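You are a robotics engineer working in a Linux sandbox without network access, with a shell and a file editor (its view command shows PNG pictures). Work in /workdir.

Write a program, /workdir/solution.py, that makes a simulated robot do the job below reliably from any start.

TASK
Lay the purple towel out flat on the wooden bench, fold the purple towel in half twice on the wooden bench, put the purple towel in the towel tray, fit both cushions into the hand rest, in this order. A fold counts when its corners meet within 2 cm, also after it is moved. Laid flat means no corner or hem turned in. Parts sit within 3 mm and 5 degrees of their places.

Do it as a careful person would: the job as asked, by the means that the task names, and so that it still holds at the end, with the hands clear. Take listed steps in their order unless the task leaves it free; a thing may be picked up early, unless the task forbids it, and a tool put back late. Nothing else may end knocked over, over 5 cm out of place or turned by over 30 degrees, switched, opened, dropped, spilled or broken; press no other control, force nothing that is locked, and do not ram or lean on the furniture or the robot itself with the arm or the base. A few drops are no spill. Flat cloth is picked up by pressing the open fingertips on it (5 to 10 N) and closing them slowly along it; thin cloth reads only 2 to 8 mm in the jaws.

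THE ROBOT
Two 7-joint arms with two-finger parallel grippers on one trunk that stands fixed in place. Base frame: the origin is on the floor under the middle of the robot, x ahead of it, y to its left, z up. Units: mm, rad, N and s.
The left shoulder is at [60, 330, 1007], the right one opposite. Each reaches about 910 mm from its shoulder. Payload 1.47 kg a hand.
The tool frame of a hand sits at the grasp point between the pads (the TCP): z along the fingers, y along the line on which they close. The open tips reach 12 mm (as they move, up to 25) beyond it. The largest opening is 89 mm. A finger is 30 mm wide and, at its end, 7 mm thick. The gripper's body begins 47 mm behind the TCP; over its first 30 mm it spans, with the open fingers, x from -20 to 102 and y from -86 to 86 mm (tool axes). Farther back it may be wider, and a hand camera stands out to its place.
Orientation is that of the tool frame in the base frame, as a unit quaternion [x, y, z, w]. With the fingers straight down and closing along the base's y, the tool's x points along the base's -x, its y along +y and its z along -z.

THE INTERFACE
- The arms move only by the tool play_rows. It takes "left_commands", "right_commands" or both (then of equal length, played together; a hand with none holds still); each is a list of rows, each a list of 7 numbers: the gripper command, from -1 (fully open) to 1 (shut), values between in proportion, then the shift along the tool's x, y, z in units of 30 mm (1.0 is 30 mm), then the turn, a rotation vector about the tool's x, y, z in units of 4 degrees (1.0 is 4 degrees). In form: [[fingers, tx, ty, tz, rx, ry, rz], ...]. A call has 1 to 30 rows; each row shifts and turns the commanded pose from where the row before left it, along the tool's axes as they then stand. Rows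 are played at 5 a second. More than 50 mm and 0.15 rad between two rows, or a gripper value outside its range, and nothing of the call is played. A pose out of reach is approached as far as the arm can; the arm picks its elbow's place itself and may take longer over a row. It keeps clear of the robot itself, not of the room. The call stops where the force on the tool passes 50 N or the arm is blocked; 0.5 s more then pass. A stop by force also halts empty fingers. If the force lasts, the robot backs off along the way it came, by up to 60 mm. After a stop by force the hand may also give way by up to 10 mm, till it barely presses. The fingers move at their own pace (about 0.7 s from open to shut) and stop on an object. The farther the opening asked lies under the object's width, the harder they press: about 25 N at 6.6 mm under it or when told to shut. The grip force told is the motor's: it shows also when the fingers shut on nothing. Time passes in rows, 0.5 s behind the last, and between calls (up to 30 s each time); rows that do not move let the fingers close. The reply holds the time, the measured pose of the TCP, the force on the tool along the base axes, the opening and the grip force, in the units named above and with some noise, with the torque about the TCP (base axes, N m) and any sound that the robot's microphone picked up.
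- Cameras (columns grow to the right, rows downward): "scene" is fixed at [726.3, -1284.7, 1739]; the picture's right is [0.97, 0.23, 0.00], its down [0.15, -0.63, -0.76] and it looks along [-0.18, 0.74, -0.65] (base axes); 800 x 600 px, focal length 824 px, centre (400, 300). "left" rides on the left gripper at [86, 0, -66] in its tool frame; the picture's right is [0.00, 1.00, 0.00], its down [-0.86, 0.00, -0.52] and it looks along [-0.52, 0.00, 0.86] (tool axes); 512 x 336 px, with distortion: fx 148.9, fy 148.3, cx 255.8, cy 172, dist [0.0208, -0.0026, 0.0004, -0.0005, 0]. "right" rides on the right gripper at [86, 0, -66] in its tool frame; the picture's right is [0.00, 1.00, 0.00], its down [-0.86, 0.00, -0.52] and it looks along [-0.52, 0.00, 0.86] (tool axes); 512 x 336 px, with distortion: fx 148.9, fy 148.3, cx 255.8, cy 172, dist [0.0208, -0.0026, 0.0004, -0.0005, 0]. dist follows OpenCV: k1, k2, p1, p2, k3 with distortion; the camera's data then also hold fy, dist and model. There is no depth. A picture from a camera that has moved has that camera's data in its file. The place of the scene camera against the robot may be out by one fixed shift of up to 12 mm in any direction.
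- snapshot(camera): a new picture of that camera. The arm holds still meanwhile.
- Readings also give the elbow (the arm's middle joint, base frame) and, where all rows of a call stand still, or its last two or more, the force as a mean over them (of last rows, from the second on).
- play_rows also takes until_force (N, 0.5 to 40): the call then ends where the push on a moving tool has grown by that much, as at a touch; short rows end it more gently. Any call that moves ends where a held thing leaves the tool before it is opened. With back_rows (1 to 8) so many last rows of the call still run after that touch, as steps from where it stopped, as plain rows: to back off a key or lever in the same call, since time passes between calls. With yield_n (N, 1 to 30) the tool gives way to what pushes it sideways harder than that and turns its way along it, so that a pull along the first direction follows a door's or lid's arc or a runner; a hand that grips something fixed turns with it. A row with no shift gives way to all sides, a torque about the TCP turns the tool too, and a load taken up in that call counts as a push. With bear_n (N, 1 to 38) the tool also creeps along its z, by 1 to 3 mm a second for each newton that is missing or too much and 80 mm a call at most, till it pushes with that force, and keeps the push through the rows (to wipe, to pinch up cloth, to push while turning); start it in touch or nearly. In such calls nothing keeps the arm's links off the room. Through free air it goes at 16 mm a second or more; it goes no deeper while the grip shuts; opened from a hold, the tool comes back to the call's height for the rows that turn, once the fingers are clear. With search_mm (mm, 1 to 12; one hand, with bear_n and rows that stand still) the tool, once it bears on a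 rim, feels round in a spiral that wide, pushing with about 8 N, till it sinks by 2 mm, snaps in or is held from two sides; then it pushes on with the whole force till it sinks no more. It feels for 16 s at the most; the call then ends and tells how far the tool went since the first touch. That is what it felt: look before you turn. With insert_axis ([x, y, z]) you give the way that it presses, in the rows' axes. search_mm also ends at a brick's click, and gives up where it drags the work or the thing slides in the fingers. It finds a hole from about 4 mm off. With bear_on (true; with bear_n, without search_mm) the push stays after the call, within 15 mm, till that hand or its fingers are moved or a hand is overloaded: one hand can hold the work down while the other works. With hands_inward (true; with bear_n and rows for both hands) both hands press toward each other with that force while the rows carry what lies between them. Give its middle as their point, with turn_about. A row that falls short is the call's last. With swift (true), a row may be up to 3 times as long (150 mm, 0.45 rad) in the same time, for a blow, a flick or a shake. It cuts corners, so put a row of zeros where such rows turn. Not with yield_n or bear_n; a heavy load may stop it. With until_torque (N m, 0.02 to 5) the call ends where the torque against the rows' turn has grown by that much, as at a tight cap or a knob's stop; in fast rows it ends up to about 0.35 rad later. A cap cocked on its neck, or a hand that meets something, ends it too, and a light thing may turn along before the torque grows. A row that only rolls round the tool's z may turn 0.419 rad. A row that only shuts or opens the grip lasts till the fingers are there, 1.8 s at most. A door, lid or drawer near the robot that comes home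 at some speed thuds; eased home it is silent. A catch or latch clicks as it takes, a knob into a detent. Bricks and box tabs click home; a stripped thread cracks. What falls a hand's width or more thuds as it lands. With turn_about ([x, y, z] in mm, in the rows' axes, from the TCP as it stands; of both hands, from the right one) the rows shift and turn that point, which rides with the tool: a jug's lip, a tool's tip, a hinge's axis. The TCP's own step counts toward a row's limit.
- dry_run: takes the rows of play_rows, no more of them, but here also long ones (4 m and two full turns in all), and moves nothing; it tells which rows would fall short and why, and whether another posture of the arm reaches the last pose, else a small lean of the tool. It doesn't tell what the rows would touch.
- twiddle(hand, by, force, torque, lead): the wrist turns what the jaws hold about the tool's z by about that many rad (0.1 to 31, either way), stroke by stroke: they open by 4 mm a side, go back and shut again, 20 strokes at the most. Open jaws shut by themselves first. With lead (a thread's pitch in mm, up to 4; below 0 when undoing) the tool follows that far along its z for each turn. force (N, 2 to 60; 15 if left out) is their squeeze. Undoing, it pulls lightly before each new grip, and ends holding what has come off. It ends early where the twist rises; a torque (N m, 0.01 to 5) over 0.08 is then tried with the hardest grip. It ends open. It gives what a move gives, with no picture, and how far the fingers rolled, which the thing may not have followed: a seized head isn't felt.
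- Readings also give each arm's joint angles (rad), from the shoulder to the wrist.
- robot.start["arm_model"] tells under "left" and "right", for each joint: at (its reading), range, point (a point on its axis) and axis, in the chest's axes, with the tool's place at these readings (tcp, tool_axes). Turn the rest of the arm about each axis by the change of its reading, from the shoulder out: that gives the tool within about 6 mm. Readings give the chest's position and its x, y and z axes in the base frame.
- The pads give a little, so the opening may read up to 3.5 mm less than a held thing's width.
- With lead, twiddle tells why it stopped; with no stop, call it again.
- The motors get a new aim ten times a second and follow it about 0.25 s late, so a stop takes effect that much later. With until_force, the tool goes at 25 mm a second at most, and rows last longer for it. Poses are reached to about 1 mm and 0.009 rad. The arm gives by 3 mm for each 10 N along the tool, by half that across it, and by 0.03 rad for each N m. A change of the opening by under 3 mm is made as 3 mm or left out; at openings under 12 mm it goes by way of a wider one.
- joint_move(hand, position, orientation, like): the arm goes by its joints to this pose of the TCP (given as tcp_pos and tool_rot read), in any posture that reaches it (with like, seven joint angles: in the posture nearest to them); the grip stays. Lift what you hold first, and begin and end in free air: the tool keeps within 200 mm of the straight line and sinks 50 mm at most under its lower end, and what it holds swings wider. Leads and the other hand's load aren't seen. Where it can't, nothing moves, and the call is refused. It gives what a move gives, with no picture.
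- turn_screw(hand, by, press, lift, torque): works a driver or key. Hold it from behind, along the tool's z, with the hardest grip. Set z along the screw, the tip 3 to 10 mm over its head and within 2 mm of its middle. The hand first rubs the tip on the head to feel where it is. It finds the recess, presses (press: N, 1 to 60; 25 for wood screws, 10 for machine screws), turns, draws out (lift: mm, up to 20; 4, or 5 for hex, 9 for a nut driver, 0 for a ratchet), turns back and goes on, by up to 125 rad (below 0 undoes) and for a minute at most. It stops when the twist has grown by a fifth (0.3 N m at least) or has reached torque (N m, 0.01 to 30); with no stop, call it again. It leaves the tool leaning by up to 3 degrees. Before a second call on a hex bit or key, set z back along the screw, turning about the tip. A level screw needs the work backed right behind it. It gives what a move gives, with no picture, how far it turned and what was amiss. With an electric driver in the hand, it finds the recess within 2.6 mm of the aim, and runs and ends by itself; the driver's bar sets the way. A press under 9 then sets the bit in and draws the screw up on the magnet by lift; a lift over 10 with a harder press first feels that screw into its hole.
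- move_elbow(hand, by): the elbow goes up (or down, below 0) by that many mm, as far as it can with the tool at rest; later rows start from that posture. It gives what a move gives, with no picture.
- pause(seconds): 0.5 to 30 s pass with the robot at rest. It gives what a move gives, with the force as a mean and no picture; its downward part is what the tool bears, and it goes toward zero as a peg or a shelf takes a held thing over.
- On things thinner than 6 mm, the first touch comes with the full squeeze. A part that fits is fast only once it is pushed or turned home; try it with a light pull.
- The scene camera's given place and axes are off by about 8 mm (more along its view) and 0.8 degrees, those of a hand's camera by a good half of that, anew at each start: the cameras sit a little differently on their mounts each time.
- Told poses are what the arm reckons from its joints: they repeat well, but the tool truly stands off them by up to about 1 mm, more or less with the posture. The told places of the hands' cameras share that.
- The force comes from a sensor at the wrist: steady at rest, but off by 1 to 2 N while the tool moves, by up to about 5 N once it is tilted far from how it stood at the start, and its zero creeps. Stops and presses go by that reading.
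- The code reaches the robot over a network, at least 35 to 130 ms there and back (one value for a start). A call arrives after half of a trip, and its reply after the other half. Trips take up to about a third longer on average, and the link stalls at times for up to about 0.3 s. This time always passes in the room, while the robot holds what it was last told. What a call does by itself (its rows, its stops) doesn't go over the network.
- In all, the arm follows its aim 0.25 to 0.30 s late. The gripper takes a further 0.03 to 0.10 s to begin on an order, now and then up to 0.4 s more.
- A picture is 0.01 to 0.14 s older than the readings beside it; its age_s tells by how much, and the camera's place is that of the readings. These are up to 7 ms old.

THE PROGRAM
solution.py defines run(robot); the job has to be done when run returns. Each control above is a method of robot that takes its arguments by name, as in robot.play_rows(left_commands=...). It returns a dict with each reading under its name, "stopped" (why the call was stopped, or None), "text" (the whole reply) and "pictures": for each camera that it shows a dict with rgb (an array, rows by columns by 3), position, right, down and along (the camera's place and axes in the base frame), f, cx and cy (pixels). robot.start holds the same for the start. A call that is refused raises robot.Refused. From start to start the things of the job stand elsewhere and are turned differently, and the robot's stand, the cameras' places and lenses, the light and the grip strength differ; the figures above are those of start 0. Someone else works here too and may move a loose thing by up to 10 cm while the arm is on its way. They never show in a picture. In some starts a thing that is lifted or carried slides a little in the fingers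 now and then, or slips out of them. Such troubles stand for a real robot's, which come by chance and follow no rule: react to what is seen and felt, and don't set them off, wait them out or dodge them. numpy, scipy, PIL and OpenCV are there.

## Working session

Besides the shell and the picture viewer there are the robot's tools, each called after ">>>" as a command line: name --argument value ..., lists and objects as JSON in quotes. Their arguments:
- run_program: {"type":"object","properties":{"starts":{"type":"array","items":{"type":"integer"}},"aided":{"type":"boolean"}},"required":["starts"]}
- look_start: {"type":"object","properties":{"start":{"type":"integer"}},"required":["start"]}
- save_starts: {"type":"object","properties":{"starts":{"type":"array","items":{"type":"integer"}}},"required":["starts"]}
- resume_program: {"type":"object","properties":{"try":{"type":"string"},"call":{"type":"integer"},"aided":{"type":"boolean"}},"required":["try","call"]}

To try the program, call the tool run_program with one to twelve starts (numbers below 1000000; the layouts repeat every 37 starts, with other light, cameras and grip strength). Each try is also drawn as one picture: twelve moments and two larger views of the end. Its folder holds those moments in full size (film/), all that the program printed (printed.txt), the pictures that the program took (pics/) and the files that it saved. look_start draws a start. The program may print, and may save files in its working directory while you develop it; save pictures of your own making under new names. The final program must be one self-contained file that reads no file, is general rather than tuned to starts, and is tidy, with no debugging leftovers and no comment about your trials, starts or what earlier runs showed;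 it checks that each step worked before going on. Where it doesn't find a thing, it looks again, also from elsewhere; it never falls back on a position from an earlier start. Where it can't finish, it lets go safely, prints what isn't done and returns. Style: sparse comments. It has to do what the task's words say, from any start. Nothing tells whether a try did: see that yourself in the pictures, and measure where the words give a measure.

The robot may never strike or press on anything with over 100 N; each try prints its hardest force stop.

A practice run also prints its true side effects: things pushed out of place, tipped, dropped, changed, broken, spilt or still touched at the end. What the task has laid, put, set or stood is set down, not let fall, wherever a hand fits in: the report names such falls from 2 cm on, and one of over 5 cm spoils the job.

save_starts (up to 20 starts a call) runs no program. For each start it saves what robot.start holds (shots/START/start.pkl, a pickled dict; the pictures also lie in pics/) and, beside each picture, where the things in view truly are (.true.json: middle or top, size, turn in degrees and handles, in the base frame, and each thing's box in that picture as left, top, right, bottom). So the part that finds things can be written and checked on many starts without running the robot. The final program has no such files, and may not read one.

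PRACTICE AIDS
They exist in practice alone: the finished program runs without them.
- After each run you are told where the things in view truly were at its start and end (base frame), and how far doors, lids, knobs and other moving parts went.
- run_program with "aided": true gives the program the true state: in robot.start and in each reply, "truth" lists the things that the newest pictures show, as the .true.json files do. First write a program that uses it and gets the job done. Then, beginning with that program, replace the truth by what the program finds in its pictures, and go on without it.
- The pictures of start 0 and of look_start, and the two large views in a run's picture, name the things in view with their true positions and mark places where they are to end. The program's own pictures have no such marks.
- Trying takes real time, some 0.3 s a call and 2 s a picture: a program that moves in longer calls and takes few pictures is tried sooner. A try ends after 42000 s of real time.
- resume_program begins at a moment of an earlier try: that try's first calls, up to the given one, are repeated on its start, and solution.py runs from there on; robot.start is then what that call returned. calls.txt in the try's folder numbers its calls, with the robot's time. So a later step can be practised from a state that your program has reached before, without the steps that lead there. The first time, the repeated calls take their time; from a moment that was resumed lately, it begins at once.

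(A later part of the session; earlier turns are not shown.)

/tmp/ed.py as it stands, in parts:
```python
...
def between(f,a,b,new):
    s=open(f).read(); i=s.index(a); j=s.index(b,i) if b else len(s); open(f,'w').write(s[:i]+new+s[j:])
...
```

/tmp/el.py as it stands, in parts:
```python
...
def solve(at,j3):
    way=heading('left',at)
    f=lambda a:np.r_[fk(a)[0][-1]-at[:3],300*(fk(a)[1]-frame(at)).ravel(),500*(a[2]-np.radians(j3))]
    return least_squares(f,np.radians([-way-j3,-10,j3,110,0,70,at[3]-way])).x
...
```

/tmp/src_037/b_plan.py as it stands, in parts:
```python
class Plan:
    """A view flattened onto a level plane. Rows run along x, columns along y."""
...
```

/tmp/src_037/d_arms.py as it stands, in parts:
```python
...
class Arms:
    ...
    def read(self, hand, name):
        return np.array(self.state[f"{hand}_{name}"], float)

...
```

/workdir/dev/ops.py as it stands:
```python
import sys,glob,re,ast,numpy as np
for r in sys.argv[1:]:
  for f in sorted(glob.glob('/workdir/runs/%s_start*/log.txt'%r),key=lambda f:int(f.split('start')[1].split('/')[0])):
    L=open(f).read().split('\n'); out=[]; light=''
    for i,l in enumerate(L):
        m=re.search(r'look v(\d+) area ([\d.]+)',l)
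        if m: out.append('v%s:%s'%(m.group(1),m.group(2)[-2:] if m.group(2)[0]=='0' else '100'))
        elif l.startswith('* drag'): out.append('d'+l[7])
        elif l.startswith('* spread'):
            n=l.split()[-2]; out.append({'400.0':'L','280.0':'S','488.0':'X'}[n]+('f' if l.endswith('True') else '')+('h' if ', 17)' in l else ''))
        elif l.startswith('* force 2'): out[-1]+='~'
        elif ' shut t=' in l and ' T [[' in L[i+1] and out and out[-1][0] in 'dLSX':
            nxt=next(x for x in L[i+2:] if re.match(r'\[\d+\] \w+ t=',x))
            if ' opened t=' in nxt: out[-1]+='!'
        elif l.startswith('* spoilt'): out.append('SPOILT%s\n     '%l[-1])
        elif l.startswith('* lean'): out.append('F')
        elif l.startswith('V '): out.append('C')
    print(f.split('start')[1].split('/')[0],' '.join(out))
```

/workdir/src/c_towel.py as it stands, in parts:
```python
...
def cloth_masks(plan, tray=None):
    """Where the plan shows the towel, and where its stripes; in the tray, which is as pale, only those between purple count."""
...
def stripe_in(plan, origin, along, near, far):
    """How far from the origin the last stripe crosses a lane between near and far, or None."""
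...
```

```bash
cd /workdir && cat dev/build.py dev/hooks.py dev/e21.py dev/e24.py; cat /tmp/ed.py; cat /tmp/v14.py
```

```text
import sys,glob,re
# usage: build.py [devfile ...]   (none: final)
src=''.join(open(f).read() for f in sorted(glob.glob('/workdir/src/[a-z]_*.py')))
if len(sys.argv)>1:
    src+='\n\n'+open('/workdir/dev/hooks.py').read()
    for f in sys.argv[1:]:
        if f!='-': src+='\n\n'+open(f).read()
else:
    src=''.join(l for l in src.splitlines(True) if not l.rstrip().endswith('# dev'))
compile(src,'solution.py','exec')
open('/workdir/solution.py','w').write(src)
print(len(src.splitlines()),'lines')
import pickle, time, builtins, traceback
LOG = open('log.txt', 'a', buffering=1)
np.set_printoptions(precision=1, suppress=True, linewidth=220, legacy='1.25')
DEV = {'cell': None, 'n': 0, 'calls': 0, 't0': time.time()}
def log(*a): builtins.print(*a, file=LOG)
def thing(name):
    return [o for o in DEV.get('truth') or [] if o['name'] == name]
def tw():
    t = thing('purple towel')
    return 'T %s open %.2f top %d' % (np.array(t[0]['own_corners']).astype(int).tolist(), t[0]['lies_open'], t[0]['top_z']) if t else ''
def note(tag, *a):
    c = DEV['cell']
    if a:
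        log('*', tag, *a); return
    log('[%d] %s t=%.1f wall=%d' % (DEV['calls'], tag, c.state.get('time_s', 0), time.time() - DEV['t0']),
        *['%s %s sw%d F%s w%.1f g%.0f' % (h[0], c.at(h), c.swivel(h), c.read(h, 'contact_force'), c.width(h), c.read(h, 'gripper_force')) for h in HANDS if c.at(h)[2] < 950 or c.jaws[h] < 20])
    if P.get('things'): log('      ', things())
    elif tw(): log('      ', tw())
def things():
    R = thing('hand rest')
    if R: DEV['rest'] = R[0]
    R = DEV.get('rest')
    if not R: return 'Q'
    c = np.array(R['centre'][:2])
    return 'Q rest %s %s t%s ' % (R['centre'], R['yaw'], R['tilt']) + ' '.join('c%s %s t%s rel%s' % (o['centre'], o['yaw'], o['tilt'], turned(np.array(o['centre'][:2]) - c, -R['yaw'])) for o in thing('cushion'))
def keep_pic(name):
    DEV['k'] = DEV.get('k', 0) + 1
    keep('p%02d_%s' % (DEV['k'], name), (DEV['pic'], DEV.get('truth'), DEV['mount']))
def keep(name, obj):
    pickle.dump(obj, open(name + '.pkl', 'wb'))
def note_towel(t):
    DEV['n'] += 1
    keep('v%02d' % DEV['n'], (DEV['pic'], DEV.get('truth'), DEV['mount']))
    log('[%d] look v%02d area %.2f' % (DEV['calls'], DEV['n'], t.area / 112000), [(tp.point.astype(int).tolist(), round(float(tp.grade), 2)) for tp in t.tips])
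    if tw(): log('      ', tw())
class Spy:
    def __init__(s, robot):
        s._r = robot; s.start = robot.start; s.Refused = robot.Refused
        DEV['truth'] = robot.start.get('truth')
    def __getattr__(s, name):
        f = getattr(s._r, name)
        def call(**k):
            r = f(**k); DEV['calls'] += 1
            if r.get('truth'): DEV['truth'] = r['truth']
            if r.get('left_elbow') is not None and r['left_elbow'][1] > 345 and DEV['calls'] > 2: log('   TXT[%d] elbow' % DEV['calls'], np.array(r['left_elbow']), np.array(r['left_tcp_pos']), np.degrees(r['left_joint angles']))
            if name == 'snapshot':
                DEV['pic'] = r['pictures'][k['camera']]
                DEV['mount'] = DEV['cell'].mount.get(k['camera']) if DEV['cell'] else None
            else:
                extra = [l[:200] for l in r['text'].split('\n') if l and not l.startswith(('time_s', 'left_', 'right_', 'chest', 'left joints', 'right joints', 'hardest press', 'stops so far'))]
                extra = [e if 'as much as was asked' not in e else 'touch' for e in extra]
                extra = [e for e in extra if name != 'move_elbow' or 'out of reach' not in e]
                if extra: log('   TXT[%d]' % DEV['calls'], extra)
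            return r
        return call
_init = Cell.__init__
def _cell_init(self, robot):
    DEV['cell'] = self
    resumed = robot.start.get('time_s', 1) != 0
    if resumed:
        first = pickle.load(open('/workdir/shots/%d/start.pkl' % START, 'rb'))
        robot.start['pictures'] = first['pictures']; robot.start['arm_model'] = first['arm_model']
        if not robot.start.get('truth'): robot.start['truth'] = robot.snapshot(camera='scene').get('truth')
    _init(self, Spy(robot))
    if resumed:
        self.jaws = {h: (self.width(h) if self.width(h) > 12 else 0) for h in HANDS}
        self.jaws = {h: (OPEN if w > 86 else w) for h, w in self.jaws.items()}
    log('mount', self.mount)
    keep('mount', self.mount)
Cell.__init__ = _cell_init
def shot(cam, name):
    r = DEV['cell'].robot.snapshot(camera=cam)
    keep(name, (r['pictures'][cam], DEV.get('truth'), DEV['cell'].mount.get(cam)))

def corners(): return np.array(thing('purple towel')[0]['own_corners'])
import os
START=int(os.getcwd().split('start')[-1].split('_')[0])
P={}

def crn(tag=''):
    shot('scene', 'tmp'); C = corners().astype(float); D = norm(C[:, None, :2] - C[:, :2])
    log('R', tag, 'spread %.0f rel %s z %s' % (D.max(), (C - C[C[:, 2].argmin()])[:, :2].astype(int).tolist(), (C[:, 2] - 740).astype(int).tolist()), 'at', C.mean(0)[:2])
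def snap(cam, name):
    from PIL import Image
    r = DEV['cell'].robot.snapshot(camera=cam); DEV['s'] = DEV.get('s', 0) + 1
    Image.fromarray(r['pictures'][cam]['rgb']).save('s%02d_%s.png' % (DEV['s'], name))
def close_up(hands, tag, layers):
    if sys._getframe(1).f_code.co_name == 'fold' or sys._getframe(2).f_code.co_name == 'fold':
        for h in hands:
            DEV['cell'].picture(h); DEV['c'] = DEV.get('c', 0) + 1
            keep('c%02d_%s%d%s' % (DEV['c'], tag, layers, h[0]), (DEV['pic'], DEV.get('truth'), DEV['mount'], DEV['cell'].at(h)))
import sys
_carry = Folder.carry
def trial(self, towel, corners):
    DEV['carry'] = 1; log('V', P.get('depth'), P.get('aside'))
    try:
        return _carry(self, towel, corners)
    finally:
        DEV['carry'] = 0
Folder.carry = trial
_look = Cloth.look
def timed(self, *a):
    if self.cell.state['time_s'] > LIMIT and not DEV.get('carry'): raise Unfinished('time')
    return _look(self, *a)
Cloth.look = timed
_fit = Fitter.fit
def fit(self):
    P['things'] = 1; _fit(self); log('FITTED')
Fitter.fit = fit
_run = run
def run(robot):
    log('place', P)
    try:
        _run(robot)
    except Exception:
        log(traceback.format_exc())
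    note('end')
LIMIT = 700
_carry = Folder.carry
def trial(self, towel, corners):
    DEV['carry'] = 1; log('V', P.get('depth'), P.get('aside'))
    try:
        done = _carry(self, towel, corners)
    finally:
        DEV['carry'] = 0
    if done and self.cell.state['time_s'] < LIMIT - 170:
        log('AGAIN'); raise Spoilt
    return done
Folder.carry = trial
_look = Cloth.look
def timed(self, *a):
    if self.cell.state['time_s'] > LIMIT and not DEV.get('carry'): raise Unfinished('time')
    return _look(self, *a)
Cloth.look = timed
def fit(self): log('STOWED')
Fitter.fit = fit
_run = run
def run(robot):
    log('place', P)
    try:
        _run(robot)
    except Exception:
        log(traceback.format_exc())
    note('end')
LIMIT = 540
def sub(f,a,b,n=1):
    s=open(f).read(); assert s.count(a)>=1,(f,a); open(f,'w').write(s.replace(a,b) if n==0 else s.replace(a,b,n))
def between(f,a,b,new):
    s=open(f).read(); i=s.index(a); j=s.index(b,i) if b else len(s); open(f,'w').write(s[:i]+new+s[j:])
g='src/g_cloth.py'; h='src/h_fold.py'; ct='src/c_towel.py'; ce='src/f_cell.py'; ar='src/d_arms.py'; cu='src/i_cushions.py'
exec(open('/workdir/dev/d.py').read())
np.set_printoptions(precision=1,legacy='1.25',suppress=True); R=[]; seen=set()
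for r in sys.argv[1:]:
  for f in sorted(glob.glob('/workdir/runs/%s*/d*_2l.pkl'%r)):
    p,t,m,guess,outs,goal=load(f); v=View(p,m); C=np.array(thing(t,'purple towel')[0]['own_corners'],float)
    S=C[np.argsort(-(C[:,:2]@outs[0])+3*C[:,2])[:2]]; true=(S[:,:2]@outs.T); 
    key=(f.split('/')[3],int(f[-10:-7])//1)
    if (key[0],key[1]-2) in seen or (key[0],key[1]-4) in seen: seen.add(key); continue
    seen.add(key)
    plan=Plan(v,guess-80,guess+80,751,0.5); off=(plan.xy[cloth_masks(plan)[0]]-guess)@outs.T; row=[]
    for lane in (30,36,42,50,60):
        band=off[(np.abs(off[:,1]+lane)<6)&(off[:,0]<35),0]
        row.append(np.sort(band)[-96]+.5+outs[0]@guess-true[:,0].max() if len(band)>400 else np.nan)
    R.append(row+[outs[0]@guess-true[:,0].max()])
R=np.array(R); print(len(R),np.isnan(R).sum(0),np.nanmean(R,0),np.nanstd(R,0),np.nanmin(R,0),np.nanmax(R,0))
print(np.sort(R[:,2])); print(np.sort(R[:,-1])); print(np.sort(R[:,2]-R[:,-1]))
```

```bash
cd /workdir && cp -r src /tmp/src_041 && cat > /tmp/e1.py <<'EOF'
exec(open('/tmp/ed.py').read())
between(ct,'def corner_in(','def stripe_in(','''def cloth_near(view, z, guess, outs):
    """The spots of cloth round a corner, measured from it along the two ways out."""
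    plan = Plan(view, guess - 60, guess + 60, z, 0.5)
    return (plan.xy[cloth_masks(plan)[0]] - guess) @ np.transpose(outs)


def hem_reach(spots, way, lane):
    """How far the spots reach one way on a narrow lane; nan if it holds too few."""
    band = spots[(np.abs(spots[:, 1 - way] - lane) < 6) & (spots[:, way] < 35), way]
    return np.sort(band)[-96] + 0.5 if len(band) >= 400 else np.nan


def corner_in(view, z, guess, outs):
    """The towel's corner near a guess, from the reach of its two hems; the guess if they are not plain to see."""
    spots, reach = cloth_near(view, z, guess, outs), np.zeros(2)
    for way in (0, 1, 0, 1):
        reach[way] = hem_reach(spots, way, reach[1 - way] - 14)
    return guess + np.linalg.solve(outs, reach) if np.abs(reach).max() < 30 else guess


''')
EOF
python3 /tmp/e1.py && cat dev/d.py | head -40; cat /tmp/v13.py; cat dev/ca.py
```

```text
import sys,glob,pickle,os,json
sys.path.insert(0,'/workdir/dev')
for f in sorted(glob.glob('/workdir/src/[a-y]_*.py')): exec(compile(open(f).read(),f,'exec'))
P={}
def note(*a): pass
from PIL import Image
from mont import mont
np.set_printoptions(precision=2, suppress=True, linewidth=200)
def load(f): return pickle.load(open(f,'rb'))
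def rect(v,c,half,z,res=0.5,yaw=0):
    hx,hy=(half,half) if np.isscalar(half) else half
    a,b=np.meshgrid(np.arange(-hx,hx,res),np.arange(hy,-hy,-res))
    Q=raised(np.array(c[:2])+a[...,None]*ray(yaw)+b[...,None]*ray(yaw+90),z)
    uv=v.project(Q).astype(np.float32)
    return np.clip(cv2.remap(v.rgb,uv[...,0],uv[...,1],cv2.INTER_CUBIC),0,255).astype(np.uint8)
def thing(t,n): return [o for o in t if o['name']==n]
def draw(t,truth=None,size=None,extra=()):
    pl=t.plan; im=np.clip(pl.rgb,0,255).astype(np.uint8)
    k=1.0
    im=np.ascontiguousarray(im[::-1,::-1]); H,W=im.shape[:2]
    def px(p): q=(np.array(p[:2])-pl.low)/pl.cell; return int(round(W-1-q[1])),int(round(H-1-q[0]))
    for p in t.line[::2]:
        x,y=px(p); im[np.clip(y,0,H-1),np.clip(x,0,W-1)]=(255,0,0)
    for tp in t.tips:
        cv2.circle(im,px(tp.point),3,(0,255,0),1)
        if tp.sure>0.2: cv2.line(im,px(tp.point),px(tp.point+tp.hems[tp.long]*60*tp.sure),(0,160,0),3)
        cv2.putText(im,'%.2f %d'%(tp.grade,tp.angle),tuple(np.add(px(tp.point+tp.out*18),(-25,0)).tolist()),0,0.4,(0,0,0),1,cv2.LINE_AA)
        cv2.putText(im,'%d %d'%tuple(tp.runs),tuple(np.add(px(tp.point+tp.out*18),(-25,12)).tolist()),0,0.35,(0,0,120),1,cv2.LINE_AA)
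    if truth:
        for o in thing(truth,'purple towel'):
            for i,c in enumerate(o['own_corners']):
                cv2.drawMarker(im,px(c),(0,0,255),cv2.MARKER_CROSS,7); cv2.putText(im,str(i),px(c),0,0.4,(0,255,255),1)
    for p in extra: cv2.circle(im,px(p),12,(255,255,0),4)
    return Image.fromarray(im)
exec(open('/workdir/dev/d.py').read())
np.set_printoptions(precision=0,legacy='1.25',suppress=True); ims=[]; out=[]
for r in sys.argv[1:]:
  for f in sorted(glob.glob('/workdir/runs/%s*/d*_2l.pkl'%r)):
    p,t,m,guess,outs,goal=load(f); v=View(p,m); C=np.array(thing(t,'purple towel')[0]['own_corners'],float)
    S=C[np.argsort(C[:,2])[:2]]; true=(S[:,:2]@outs.T).max(0)
    got=corner_in(v,740+11,guess,outs); e0,e1=outs@guess-true,outs@got-true
    out.append(('%s %s %s %s'%(f.split('start')[1].replace('_2l.pkl',''),e0,e1,'=' if (got==guess).all() else '')).ljust(30))
    if e1[0]>8 and len(ims)<6:
        im=np.ascontiguousarray(rect(v,guess,70,751,0.35))
        for q,c in [(s,(0,255,0)) for s in S]+[(got,(255,0,0))]: cv2.circle(im,(int((q[0]-guess[0]+70)/.35),int((70-q[1]+guess[1])/.35)),3,c,-1)
        ims.append(im)
for i in range(0,len(out),5): print(*out[i:i+5])
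if ims: Image.fromarray(np.hstack(ims[:4])).save('/workdir/view/a.png')
import sys,glob,re,ast,numpy as np
def ray(a): return np.array([np.cos(np.radians(a)),np.sin(np.radians(a))])
rows=[]
for r in sys.argv[1:]:
  for f in sorted(glob.glob('/workdir/runs/%s_start*/log.txt'%r),key=lambda f:int(f.split('start')[1].split('/')[0])):
    L=open(f).read().split('\n'); s=f.split('start')[1].split('/')[0]
    def T(i):
        return np.array(ast.literal_eval(re.search(r'T (\[\[.*\]\])',L[i]).group(1)),float)
    for i,l in enumerate(L):
        if not l.startswith('V '): continue
        j=max(k for k in range(i) if ' T [[' in L[k]); C=T(j)
        a=int(np.argmin(C[:,2])); o=[a,3-a,(3-a)^1,a^1]
        def show(C,ang):
            B=np.array([ray(ang),ray(ang-90)]); D=np.linalg.norm(C[:,None,:2]-C[:,:2],axis=-1).max()
            return '%2.0f '%D+' '.join('%3.0f,%3.0f'%tuple(B@(C[k,:2]-C[o[0],:2])) for k in o[1:])
        out=['%2s %-14s'%(s,l[2:]),show(C,-90)]; w=[]; t0=None
        for k in range(i+1,len(L)):
            m=re.match(r'\[\d+\] (\w+) .* r \[([^\]]*)\].* w([\d.]+)',L[k])
            if L[k].startswith('* check'): out.append(re.sub(r' +',' ',L[k][15:])); break
            if not m or ' T [[' not in L[k+1]: continue
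            t=float(m.group(2).split()[3]); t0=t if t0 is None else t0
            if m.group(1) in('shut','turned','over'): w.append(m.group(3))
            if m.group(1) in ('shut','released') or (m.group(1)=='gate' and 'g' in sys.argv[0]): out.append(show(T(k+1),-90+(t-t0+0)))
        print(' | '.join(out),' '.join(w))
```

```bash
cd /workdir && python3 dev/ca.py 040 041; cat dev/f1.py; python3 dev/f1.py 041
```

```text
# fold 1 anatomy in the frame of the lower hem: upper-lower (out toward robot, toward left) at left and right; hem lengths
import sys,re,glob,ast,numpy as np
R=[]
for r in sys.argv[1:]:
  for f in sorted(glob.glob('/workdir/runs/%s_start*/log.txt'%r),key=lambda f:int(f.split('start')[1].split('/')[0])):
    L=open(f).read().split('\n'); s=f.split('start')[1].split('/')[0]
    T=lambda i: np.array(ast.literal_eval(re.search(r'T (\[\[.*\]\])',L[i]).group(1)),float)
    for i,l in enumerate(L):
        if ' drawn t=' not in l or ' r [' not in l or ' l [' not in l: continue
        j=next(k for k in range(i,len(L)) if ' released t=' in L[k]); C=T(j+1); D=T(i+1)
        P=sorted([sorted(p,key=lambda k:C[k,2]) for p in ((0,3),(1,2))],key=lambda p:-C[p[0],1])
        e=(C[P[0][0]]-C[P[1][0]])[:2]; n=np.linalg.norm(e); e/=n; B=np.array([[-e[1],e[0]],e])
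        a,b=[B@(C[p[1]]-C[p[0]])[:2] for p in P]
        F=re.findall(r'F\[([^\]]*)\]',l); fy=[float(x.split()[1]) for x in F]
        R.append([*a,*b,n,n+a[1]-b[1]])
        print(r,'%2s'%s,'L %3.0f %3.0f  R %3.0f %3.0f  lower %.0f upper %.0f'%tuple(R[-1]),'held: lower %.0f upper %.0f'%tuple(np.linalg.norm((D[P[0][k]]-D[P[1][k]])[:2]) for k in (0,1)),fy)
print(np.mean(R,0).round(1),np.std(R,0).round(1))
041  0 L   6  -7  R  -1  -6  lower 392 upper 390 held: lower 390 upper 383 [-2.4, 3.2]
041  0 L   5  -9  R   3  -4  lower 397 upper 392 held: lower 397 upper 371 [-0.3, 0.8]
041  3 L   1  -5  R   3  -1  lower 395 upper 391 held: lower 395 upper 390 [-0.4, 1.1]
041  3 L   1  -4  R  -1  -4  lower 394 upper 394 held: lower 395 upper 385 [-0.5, 0.6]
041  6 L  -7   8  R  -4  -2  lower 386 upper 396 held: lower 378 upper 398 [-2.9, 3.6]
041  6 L   3  -6  R   5   0  lower 397 upper 390 held: lower 397 upper 390 [-1.4, 2.5]
041 10 L   9  -8  R  -2  -4  lower 394 upper 390 held: lower 393 upper 378 [-1.1, 0.2]
041 10 L  10 -12  R  -2 -10  lower 393 upper 391 held: lower 393 upper 384 [-0.9, -0.3]
041 15 L   5  -5  R   6   1  lower 397 upper 391 held: lower 397 upper 382 [0.2, 0.3]
041 17 L   4 -10  R   1  -8  lower 395 upper 393 held: lower 395 upper 378 [-1.2, 1.6]
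041 17 L   0  -7  R  -1  -4  lower 396 upper 393 held: lower 396 upper 382 [-2.0, 1.7]
041 26 L   7 -13  R  -3  -7  lower 397 upper 392 held: lower 398 upper 386 [-0.4, 1.4]
041 26 L  -1  -9  R   1  -3  lower 396 upper 390 held: lower 396 upper 367 [-2.0, 3.2]
041 28 L   4  -6  R   3   2  lower 395 upper 387 held: lower 394 upper 372 [-3.5, 2.1]
041 28 L   3  -4  R  -1  -1  lower 394 upper 391 held: lower 393 upper 386 [-1.1, -0.9]
041 33 L   6  -8  R  -3  -7  lower 392 upper 391 held: lower 392 upper 371 [-1.6, 1.3]
041 33 L   7 -11  R  -0  -4  lower 397 upper 389 held: lower 396 upper 386 [-0.9, 0.8]
041 54 L   3  -9  R  -1  -6  lower 393 upper 390 held: lower 394 upper 387 [-2.2, 2.0]
041 63 L   1 -12  R  -0  -2  lower 392 upper 382 held: lower 390 upper 378 [-2.1, 2.0]
041 63 L   3  -8  R  -0  -5  lower 395 upper 392 held: lower 395 upper 374 [-1.9, 1.7]
041 71 L   0  -7  R   1  -5  lower 395 upper 393 held: lower 395 upper 389 [-1.0, 1.2]
041 71 L   1  -8  R  -1  -2  lower 397 upper 391 held: lower 396 upper 385 [-4.3, 3.9]
[ 3.200e+00 -7.400e+00  1.000e-01 -3.800e+00  3.945e+02  3.909e+02] [3.7 4.2 2.6 2.8 2.5 2.6]Traceback (most recent call last):
  File "/workdir/dev/ca.py", line 11, in <module>
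    j=max(k for k in range(i) if ' T [[' in L[k]); C=T(j)
ValueError: max() iterable argument is empty
```

```bash
cd /workdir && python3 dev/ca.py 041; python3 dev/ops.py 041
```

```text
 0 None None      | 10   7,  0  10,  3  -0,  2 | 13   7,  0  10,  3  -2, -1 | 19  -0, -6   2, -4 -17, -3 |  [22. 1.5] 14.8 13.6 13.3
 0 None None      | 13   4,  2   7,  4  -5, -0 | 16   4,  2   7,  5  -8, -1 | 12   5, -1   7, -1  -4, -5 |  [13. 6.] 15.6 13.9 13.6
 3 None None      | 13   1,  3   7, -3  -5, -8 | 14   1,  3   8, -3  -5, -7 | 21   2,  4   8, -1 -13,  4 |  [23. 0.] 20.4 15.1 15.1
 3 None None      | 10   3, -2   8, -1  -2, -2 | 12   3, -2   9, -1  -3, -3 | 48  -3,-34  -1,-35 -10,-46 |  [ 0. 32.5] 14.8 10.9 10.9
 6 None None      | 11   3, -3   7,  3  -2, -4 | 11   4, -4   8,  2  -2, -3 | 23   5, -4   8,  1 -15,  5 |  [23.5 0. ] 18.4 14.0 14.0
 6 None None      | 20  -0,  5  20,  2   3, -3 | 20  -0,  6  20,  3   2, -1 | 27   3,  3  21,  3  -5,  6 |  [27.5 0. ] 20.4 13.6 13.6
10 None None      | 13   6,  0  11, -1   0, -7 | 15   6, -1  11, -1  -4, -0 | 17   4,  0   6,  3 -11,  8 |  [15.5 0.5] 14.4 13.7 13.7
10 None None      | 16  10, -2  15, -5   0, -8 | 24   9, -2  15, -5  -8,-12 | 33   5,-14  12,-20 -21,-25 |  [30. 29.5] 12.7 11.2 11.2
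15 None None      | 15  -0,  6   7,  4  -7, -0 | 16  -0,  6   8,  3  -7, -1 | 16   2,  3   3,  4 -12,  1 |  [17. 7.] 17.6 14.0 14.0
17 None None      | 13   8,  4  13,  3   3, -1 | 13   8,  4  13,  3   4,  2 | 12   7,  2  11,  1   0, -4 |  [0. 8.] 20.2 14.4 14.0
28 None None      | 12  -1,  3   8,  4  -4,  6 | 16  -1,  3   7,  4  -9,  8 | 21   1,  3   7,  4 -13, 10 |  [19.5 0.5] 17.3 13.1 13.1
28 None None      | 22   0,  0  22, -1   6, -4 | 22   0,  0  22, -1   6, -1 | 23  -7,-10  12,-13 -10, -6 |  [23.5 8.5] 15.4 13.1 13.1
33 None None      | 16   5,  1  15,  4   2, -2 | 16   5,  1  15,  5   3, -1 | 14   4,  0  14,  4   0,  2 |  [13.5 2.5] 18.0 15.2 15.2
54 None None      | 16   6,  0  16,  2   7, -2 | 16   7, -0  16,  2   7, -2 | 21  -3, -7  10, -5 -11, -2 |  [23. 3.5] 14.5 13.6 13.1
63 None None      | 10   5,  1   7,  7  -1,  9 | 12   5,  0   6,  7  -6,  5 | 19  -1, -5   3, -1 -16,  1 |  [18. 0.5] 14.4 13.2 13.2
63 None None      | 16   7,  0  13, -1  -3, -4 | 16   7,  0  12,  3  -4, -0 | 13   6, -6  10, -4  -4, -4 |  [13.5 3.5] 17.6 14.4 14.4
71 None None      | 12   5,  2  12,  1   0, -2 | 18   4,  2  11,  3  -7,  3 | 15   7, -1  11, -2  -4,  0 |  [14. 4.] 18.5 13.7 13.3
71 None None      | 14   2,  1  11,  2  -3, -0 | 13   2,  2  11,  4  -2,  4 | 15   2, -4   4, -2 -11,  2 |  [16. 2.5] 18.1 14.8 14.4
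0 v01:26 dl v02:42 Lh v03:89 Lf v04:100 F v05:50 F v06:25 C v07:22 SPOILT2
      v08:24 dr~ v09:26 dl~ v10:58 X~ v11:62 Sf v12:93 Lf v13:100 F v14:50 F v15:25 C v16:23
3 v01:26 dl v02:55 Lh v03:72 dl v04:57 X v05:61 Lf v06:100 F v07:50 F v08:25 C v09:23 SPOILT2
      v10:25 dr~ v11:32 dl~ v12:39 Lf~ v13:69 Lf v14:100 F v15:50 F v16:26 C v17:25 SPOILT2
      v18:27 dr~
6 v01:29 dl v02:55 S v03:96 Lf v04:100 F v05:51 F v06:25 C v07:22 SPOILT2
      v08:23 dr~ v09:24 dl~! v10:24 dl v11:39 dl~ v12:69 Lh v13:71 Lf v14:100 F v15:51 F v16:26 C v17:23 SPOILT2
      v18:24 dr~ v19:45 dl~
10 v01:26 dl v02:57 S v03:96 Lf v04:100 F v05:50 F v06:25 C v07:22 SPOILT2
      v08:24 dr~ v09:44 dl~ v10:68 Lh v11:98 Lf v12:100 F v13:51 F v14:25 C v15:26 SPOILT2
      v16:28 dr~ v17:25 dl~ v18:36 X~
15 v01:27 dl v02:58 S v03:97 Lf v04:100 Lf v05:36 dl v06:56 Lf v07:82 Lf v08:100 F v09:51 F v10:25 C v11:24 SPOILT2
      v12:25 dr~ v13:32 dl~ v14:54 Lfh~ v15:70 Lh v16:74 Lfh v17:94 Lf
17 v01:26 dl v02:54 S v03:95 Lf v04:100 Lf v05:100 F v06:50 F v07:25 C v08:22 SPOILT2
      v09:23 dr~ v10:35 dl~ v11:45 X~ v12:51 Lf~ v13:99 F v14:50 F SPOILT1
      v15:28 dr~ v16:36 dl~! v17:36 dl v18:44 Lh~
26 v01:26 dl v02:51 S v03:95 Lf v04:100 F v05:50 F SPOILT1
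      v06:28 dl~ v07:44 Lh~ v08:47 Lh~ v09:46 Lh~ v10:47 dl~ v11:37 X~ v12:61 Lf v13:86 Lf v14:100 F v15:50 F
28 v01:26 dl v02:50 S v03:96 Lfh v04:98 L v05:99 F v06:50 F v07:26 C v08:23 SPOILT2
      v09:24 dr~ v10:36 dl~ v11:61 L v12:100 L v13:100 Lf v14:100 F v15:50 F v16:26 C v17:25 SPOILT2
     
33 v01:27 dl v02:51 Lh v03:88 Lf v04:100 F v05:51 F SPOILT1
      v06:28 dl~ v07:46 Lfh~ v08:73 L v09:100 F v10:51 F v11:25 C v12:24
54 v01:26 dl v02:55 S v03:96 Lf v04:88 L v05:100 F v06:50 F v07:26 C v08:23 SPOILT2
      v09:25 dr~ v10:25 dl~ v11:37 dl~ v12:41 dl~ v13:34 dl~ v14:50 dl~ v15:54 dl~ v16:40 dl~ v17:68 X v18:60 Sf
63 v01:26 dl v02:50 S v03:93 Lf v04:100 F v05:50 F v06:26 C v07:21 SPOILT2
      v08:22 dr~ v09:45 dl~ v10:62 X v11:61 Sf v12:96 Lf v13:100 F v14:50 F v15:25 C v16:23
71 v01:28 dl v02:56 S v03:96 Lf v04:99 Lf v05:100 F v06:50 F v07:25 C v08:22 SPOILT2
      v09:23 dr~ v10:32 dl~ v11:45 dl~! v12:45 dl v13:49 X~ v14:59 Lf v15:99 F v16:50 F v17:26 C v18:22
```

```bash
cd /workdir && python3 dev/build.py && awk 'length>120' solution.py | wc -l && awk 'length>130' solution.py | wc -l; python3 -m pyflakes --version; python3 -m pycodestyle --version; python3 -m black --version; cat dev/mock.py | head -70; cat /tmp/m3.py /tmp/m4.py
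```

```text
1390 lines
46
17
exec(open('/workdir/dev/d.py').read())
np.set_printoptions(precision=0, suppress=True, linewidth=200, legacy='1.25')
DEV={'pic':None,'truth':None}
def keep(*a): pass
close_up=snap=shot=note_towel=keep_pic=keep
class Mock:
    class Refused(Exception): pass
    def __init__(s):
        s.start=load('/workdir/shots/0/start.pkl'); s.st=dict(s.start); s.held=4.0; s.reset(); s.turn={h:0. for h in HANDS}; s.slip=None
    def reset(s): s.slack={h:1e9 for h in HANDS}; s.near=1e9; s.rows=0; s.roll=0; s.ymax=0; s.low=1e9
    def snapshot(s,camera): return {'pictures':{camera:s.start['pictures'][camera]}}
    def joint_move(s,**k): return s.st
    move_elbow=joint_move
    def play_rows(s,**k):
        s.st=dict(s.st,stopped=None); n=max(len(k.get(h+'_commands',[])) for h in HANDS); assert 1<=n<=30
        for i in range(n):
            s.rows+=1; W={}
            for h in HANDS:
                R=Rotation.from_quat(s.st[h+'_tool_rot']); p=np.array(s.st[h+'_tcp_pos'])
                if h+'_commands' in k:
                    r=np.array(k[h+'_commands'][i]); assert norm(r[1:4])*30<=50 and np.radians(norm(r[4:])*4)<=0.15,r
                    p=p+R.apply(r[1:4]*30); R=R*Rotation.from_rotvec(r[4:]*4,degrees=True)
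                    s.st[h+'_tcp_pos']=p; s.st[h+'_tool_rot']=R.as_quat()
                    s.st[h+'_gripper_width']=max((1-r[0])/2*89,0 if s.slip==h and p[2]>900 else s.held)
                M=R.as_matrix(); s.turn[h]+=wrap(bearing(M[:2,0])-s.turn[h]); roll=s.turn[h]-heading(h,p)
                s.st[h+'_joint angles']=[0,0,0,0,0,0,np.radians(roll)*SIDE[h]]; s.roll=max(s.roll,abs(roll))
                s.slack[h]=min(s.slack[h],slack(h,s.cell.at(h))); slack(h,s.cell.at(h))<5 and print(h,s.cell.at(h)); W[h]=np.array([p,p-100*M[:,2],p-247*M[:,2],p+M@LENS])
                s.low=min(s.low,min((p+M@[a*15,b*(s.st[h+'_gripper_width']/2+7),tip_length(s.st[h+'_gripper_width'])])[2] for a in (-1,1) for b in (-1,1)))
            s.near=min(s.near,norm(W['left'][:,None]-W['right']).min()); s.ymax=max(s.ymax,W['left'][2,1])
        return s.st
def fresh(py=0):
    m=Mock(); c=Cell(m); m.cell=c; c.top=740.; c.place[1]=py; c.swivel=lambda h:0
    for h in HANDS: m.turn[h]=c.at(h)[3]
    c.look('left',(480,50),380); m.reset(); return m,c
def report(m,*a): print(*a,'slack',[int(v) for v in m.slack.values()],'near %d rows %d roll %d ymax %d low %d'%(m.near,m.rows,m.roll,m.ymax,m.low))
if __name__=='__main__':
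  for f in sys.argv[1:]:
    p,t,mm=load(f); tw=towel_in(View(p,mm),745)
    for py,slip in ((0,None),(110,None),(0,'left'),(0,'right')):
        m,c=fresh(py); k=Folder(c); k.heaped=f.endswith('01.pkl'); m.slip=slip
        k.open_up(tw); report(m,f[5:],py,slip,k.spreads)
  for py in (0,110):
    m,c=fresh(py); k=Folder(c); C=np.array([[425,200],[425,-200],[705,-200],[705,200.]])+(0,py)
    k.fold_forward(C); report(m,'fold1'); m.reset(); C[2:,0]=565; k.fold_across(C); report(m,'fold2'); C[[0,3],1]=py
    for mid in ((378,-354),(506,-558),(378,-558),(506,-354)):
        m.reset(); m.held=15; k.carry(C,Box(mid,8,TRAY[:2],22)); report(m,'carry',mid)
__name__='x'
exec(open('/workdir/dev/mock.py').read())
import glob
DEV['calls']=0
_n=[]
def note(tag,*a):
    if tag in('drag','spread'): _n.append((tag,a[-2:] if tag=='spread' else a[0]))
for f in sys.argv[1:]:
    p,t,mm=load(f); tw=towel_in(View(p,mm),745)
    for py in (35,110):
        m,c=fresh(py); k=Folder(c); k.heaped=False; _n.clear()
        k.open_up(tw); report(m,f[5:],'%.2f'%(tw.area/112000),py,_n)
__name__='x'
exec(open('/workdir/dev/mock.py').read())
DEV['calls']=0
p,t,mm=load('/workdir/runs/036_start54/v08.pkl'); 
tr=thing(t,'towel tray')[0]; tray=Box(tr['centre'][:2],tr['yaw']+90,TRAY[:2],22)
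tw=towel_in(View(p,mm),745,tray)
def note(tag,*a):
    if a: print(tag,*a)
m,c=fresh(50); k=Folder(c); k.heaped=False; k.tray=tray; k.middle=tw.middle; print(k.in_tray(k.middle)); k.loose=ray(135); k.open_up(tw); report(m,'out',[tp.point for tp in tw.tips],k.loose,k.layered)
class T:
    pass
class Stop(Exception): pass
def stop(*a): raise Stop
for mid in ((378,-354),(506,-558),(378,-558),(506,-354)):
    m,c=fresh(50); k=Folder(c); k.tray=Box(mid,8,TRAY[:2],22); m.held=15; c.locate=stop
    try: k.carry(None,np.array([[440,60],[432,-140],[572,-146],[580,54.]]))
    except Stop: report(m,'carry',mid)
python3.13: No module named pyflakes
python3.13: No module named pycodestyle
python3.13: No module named black
```

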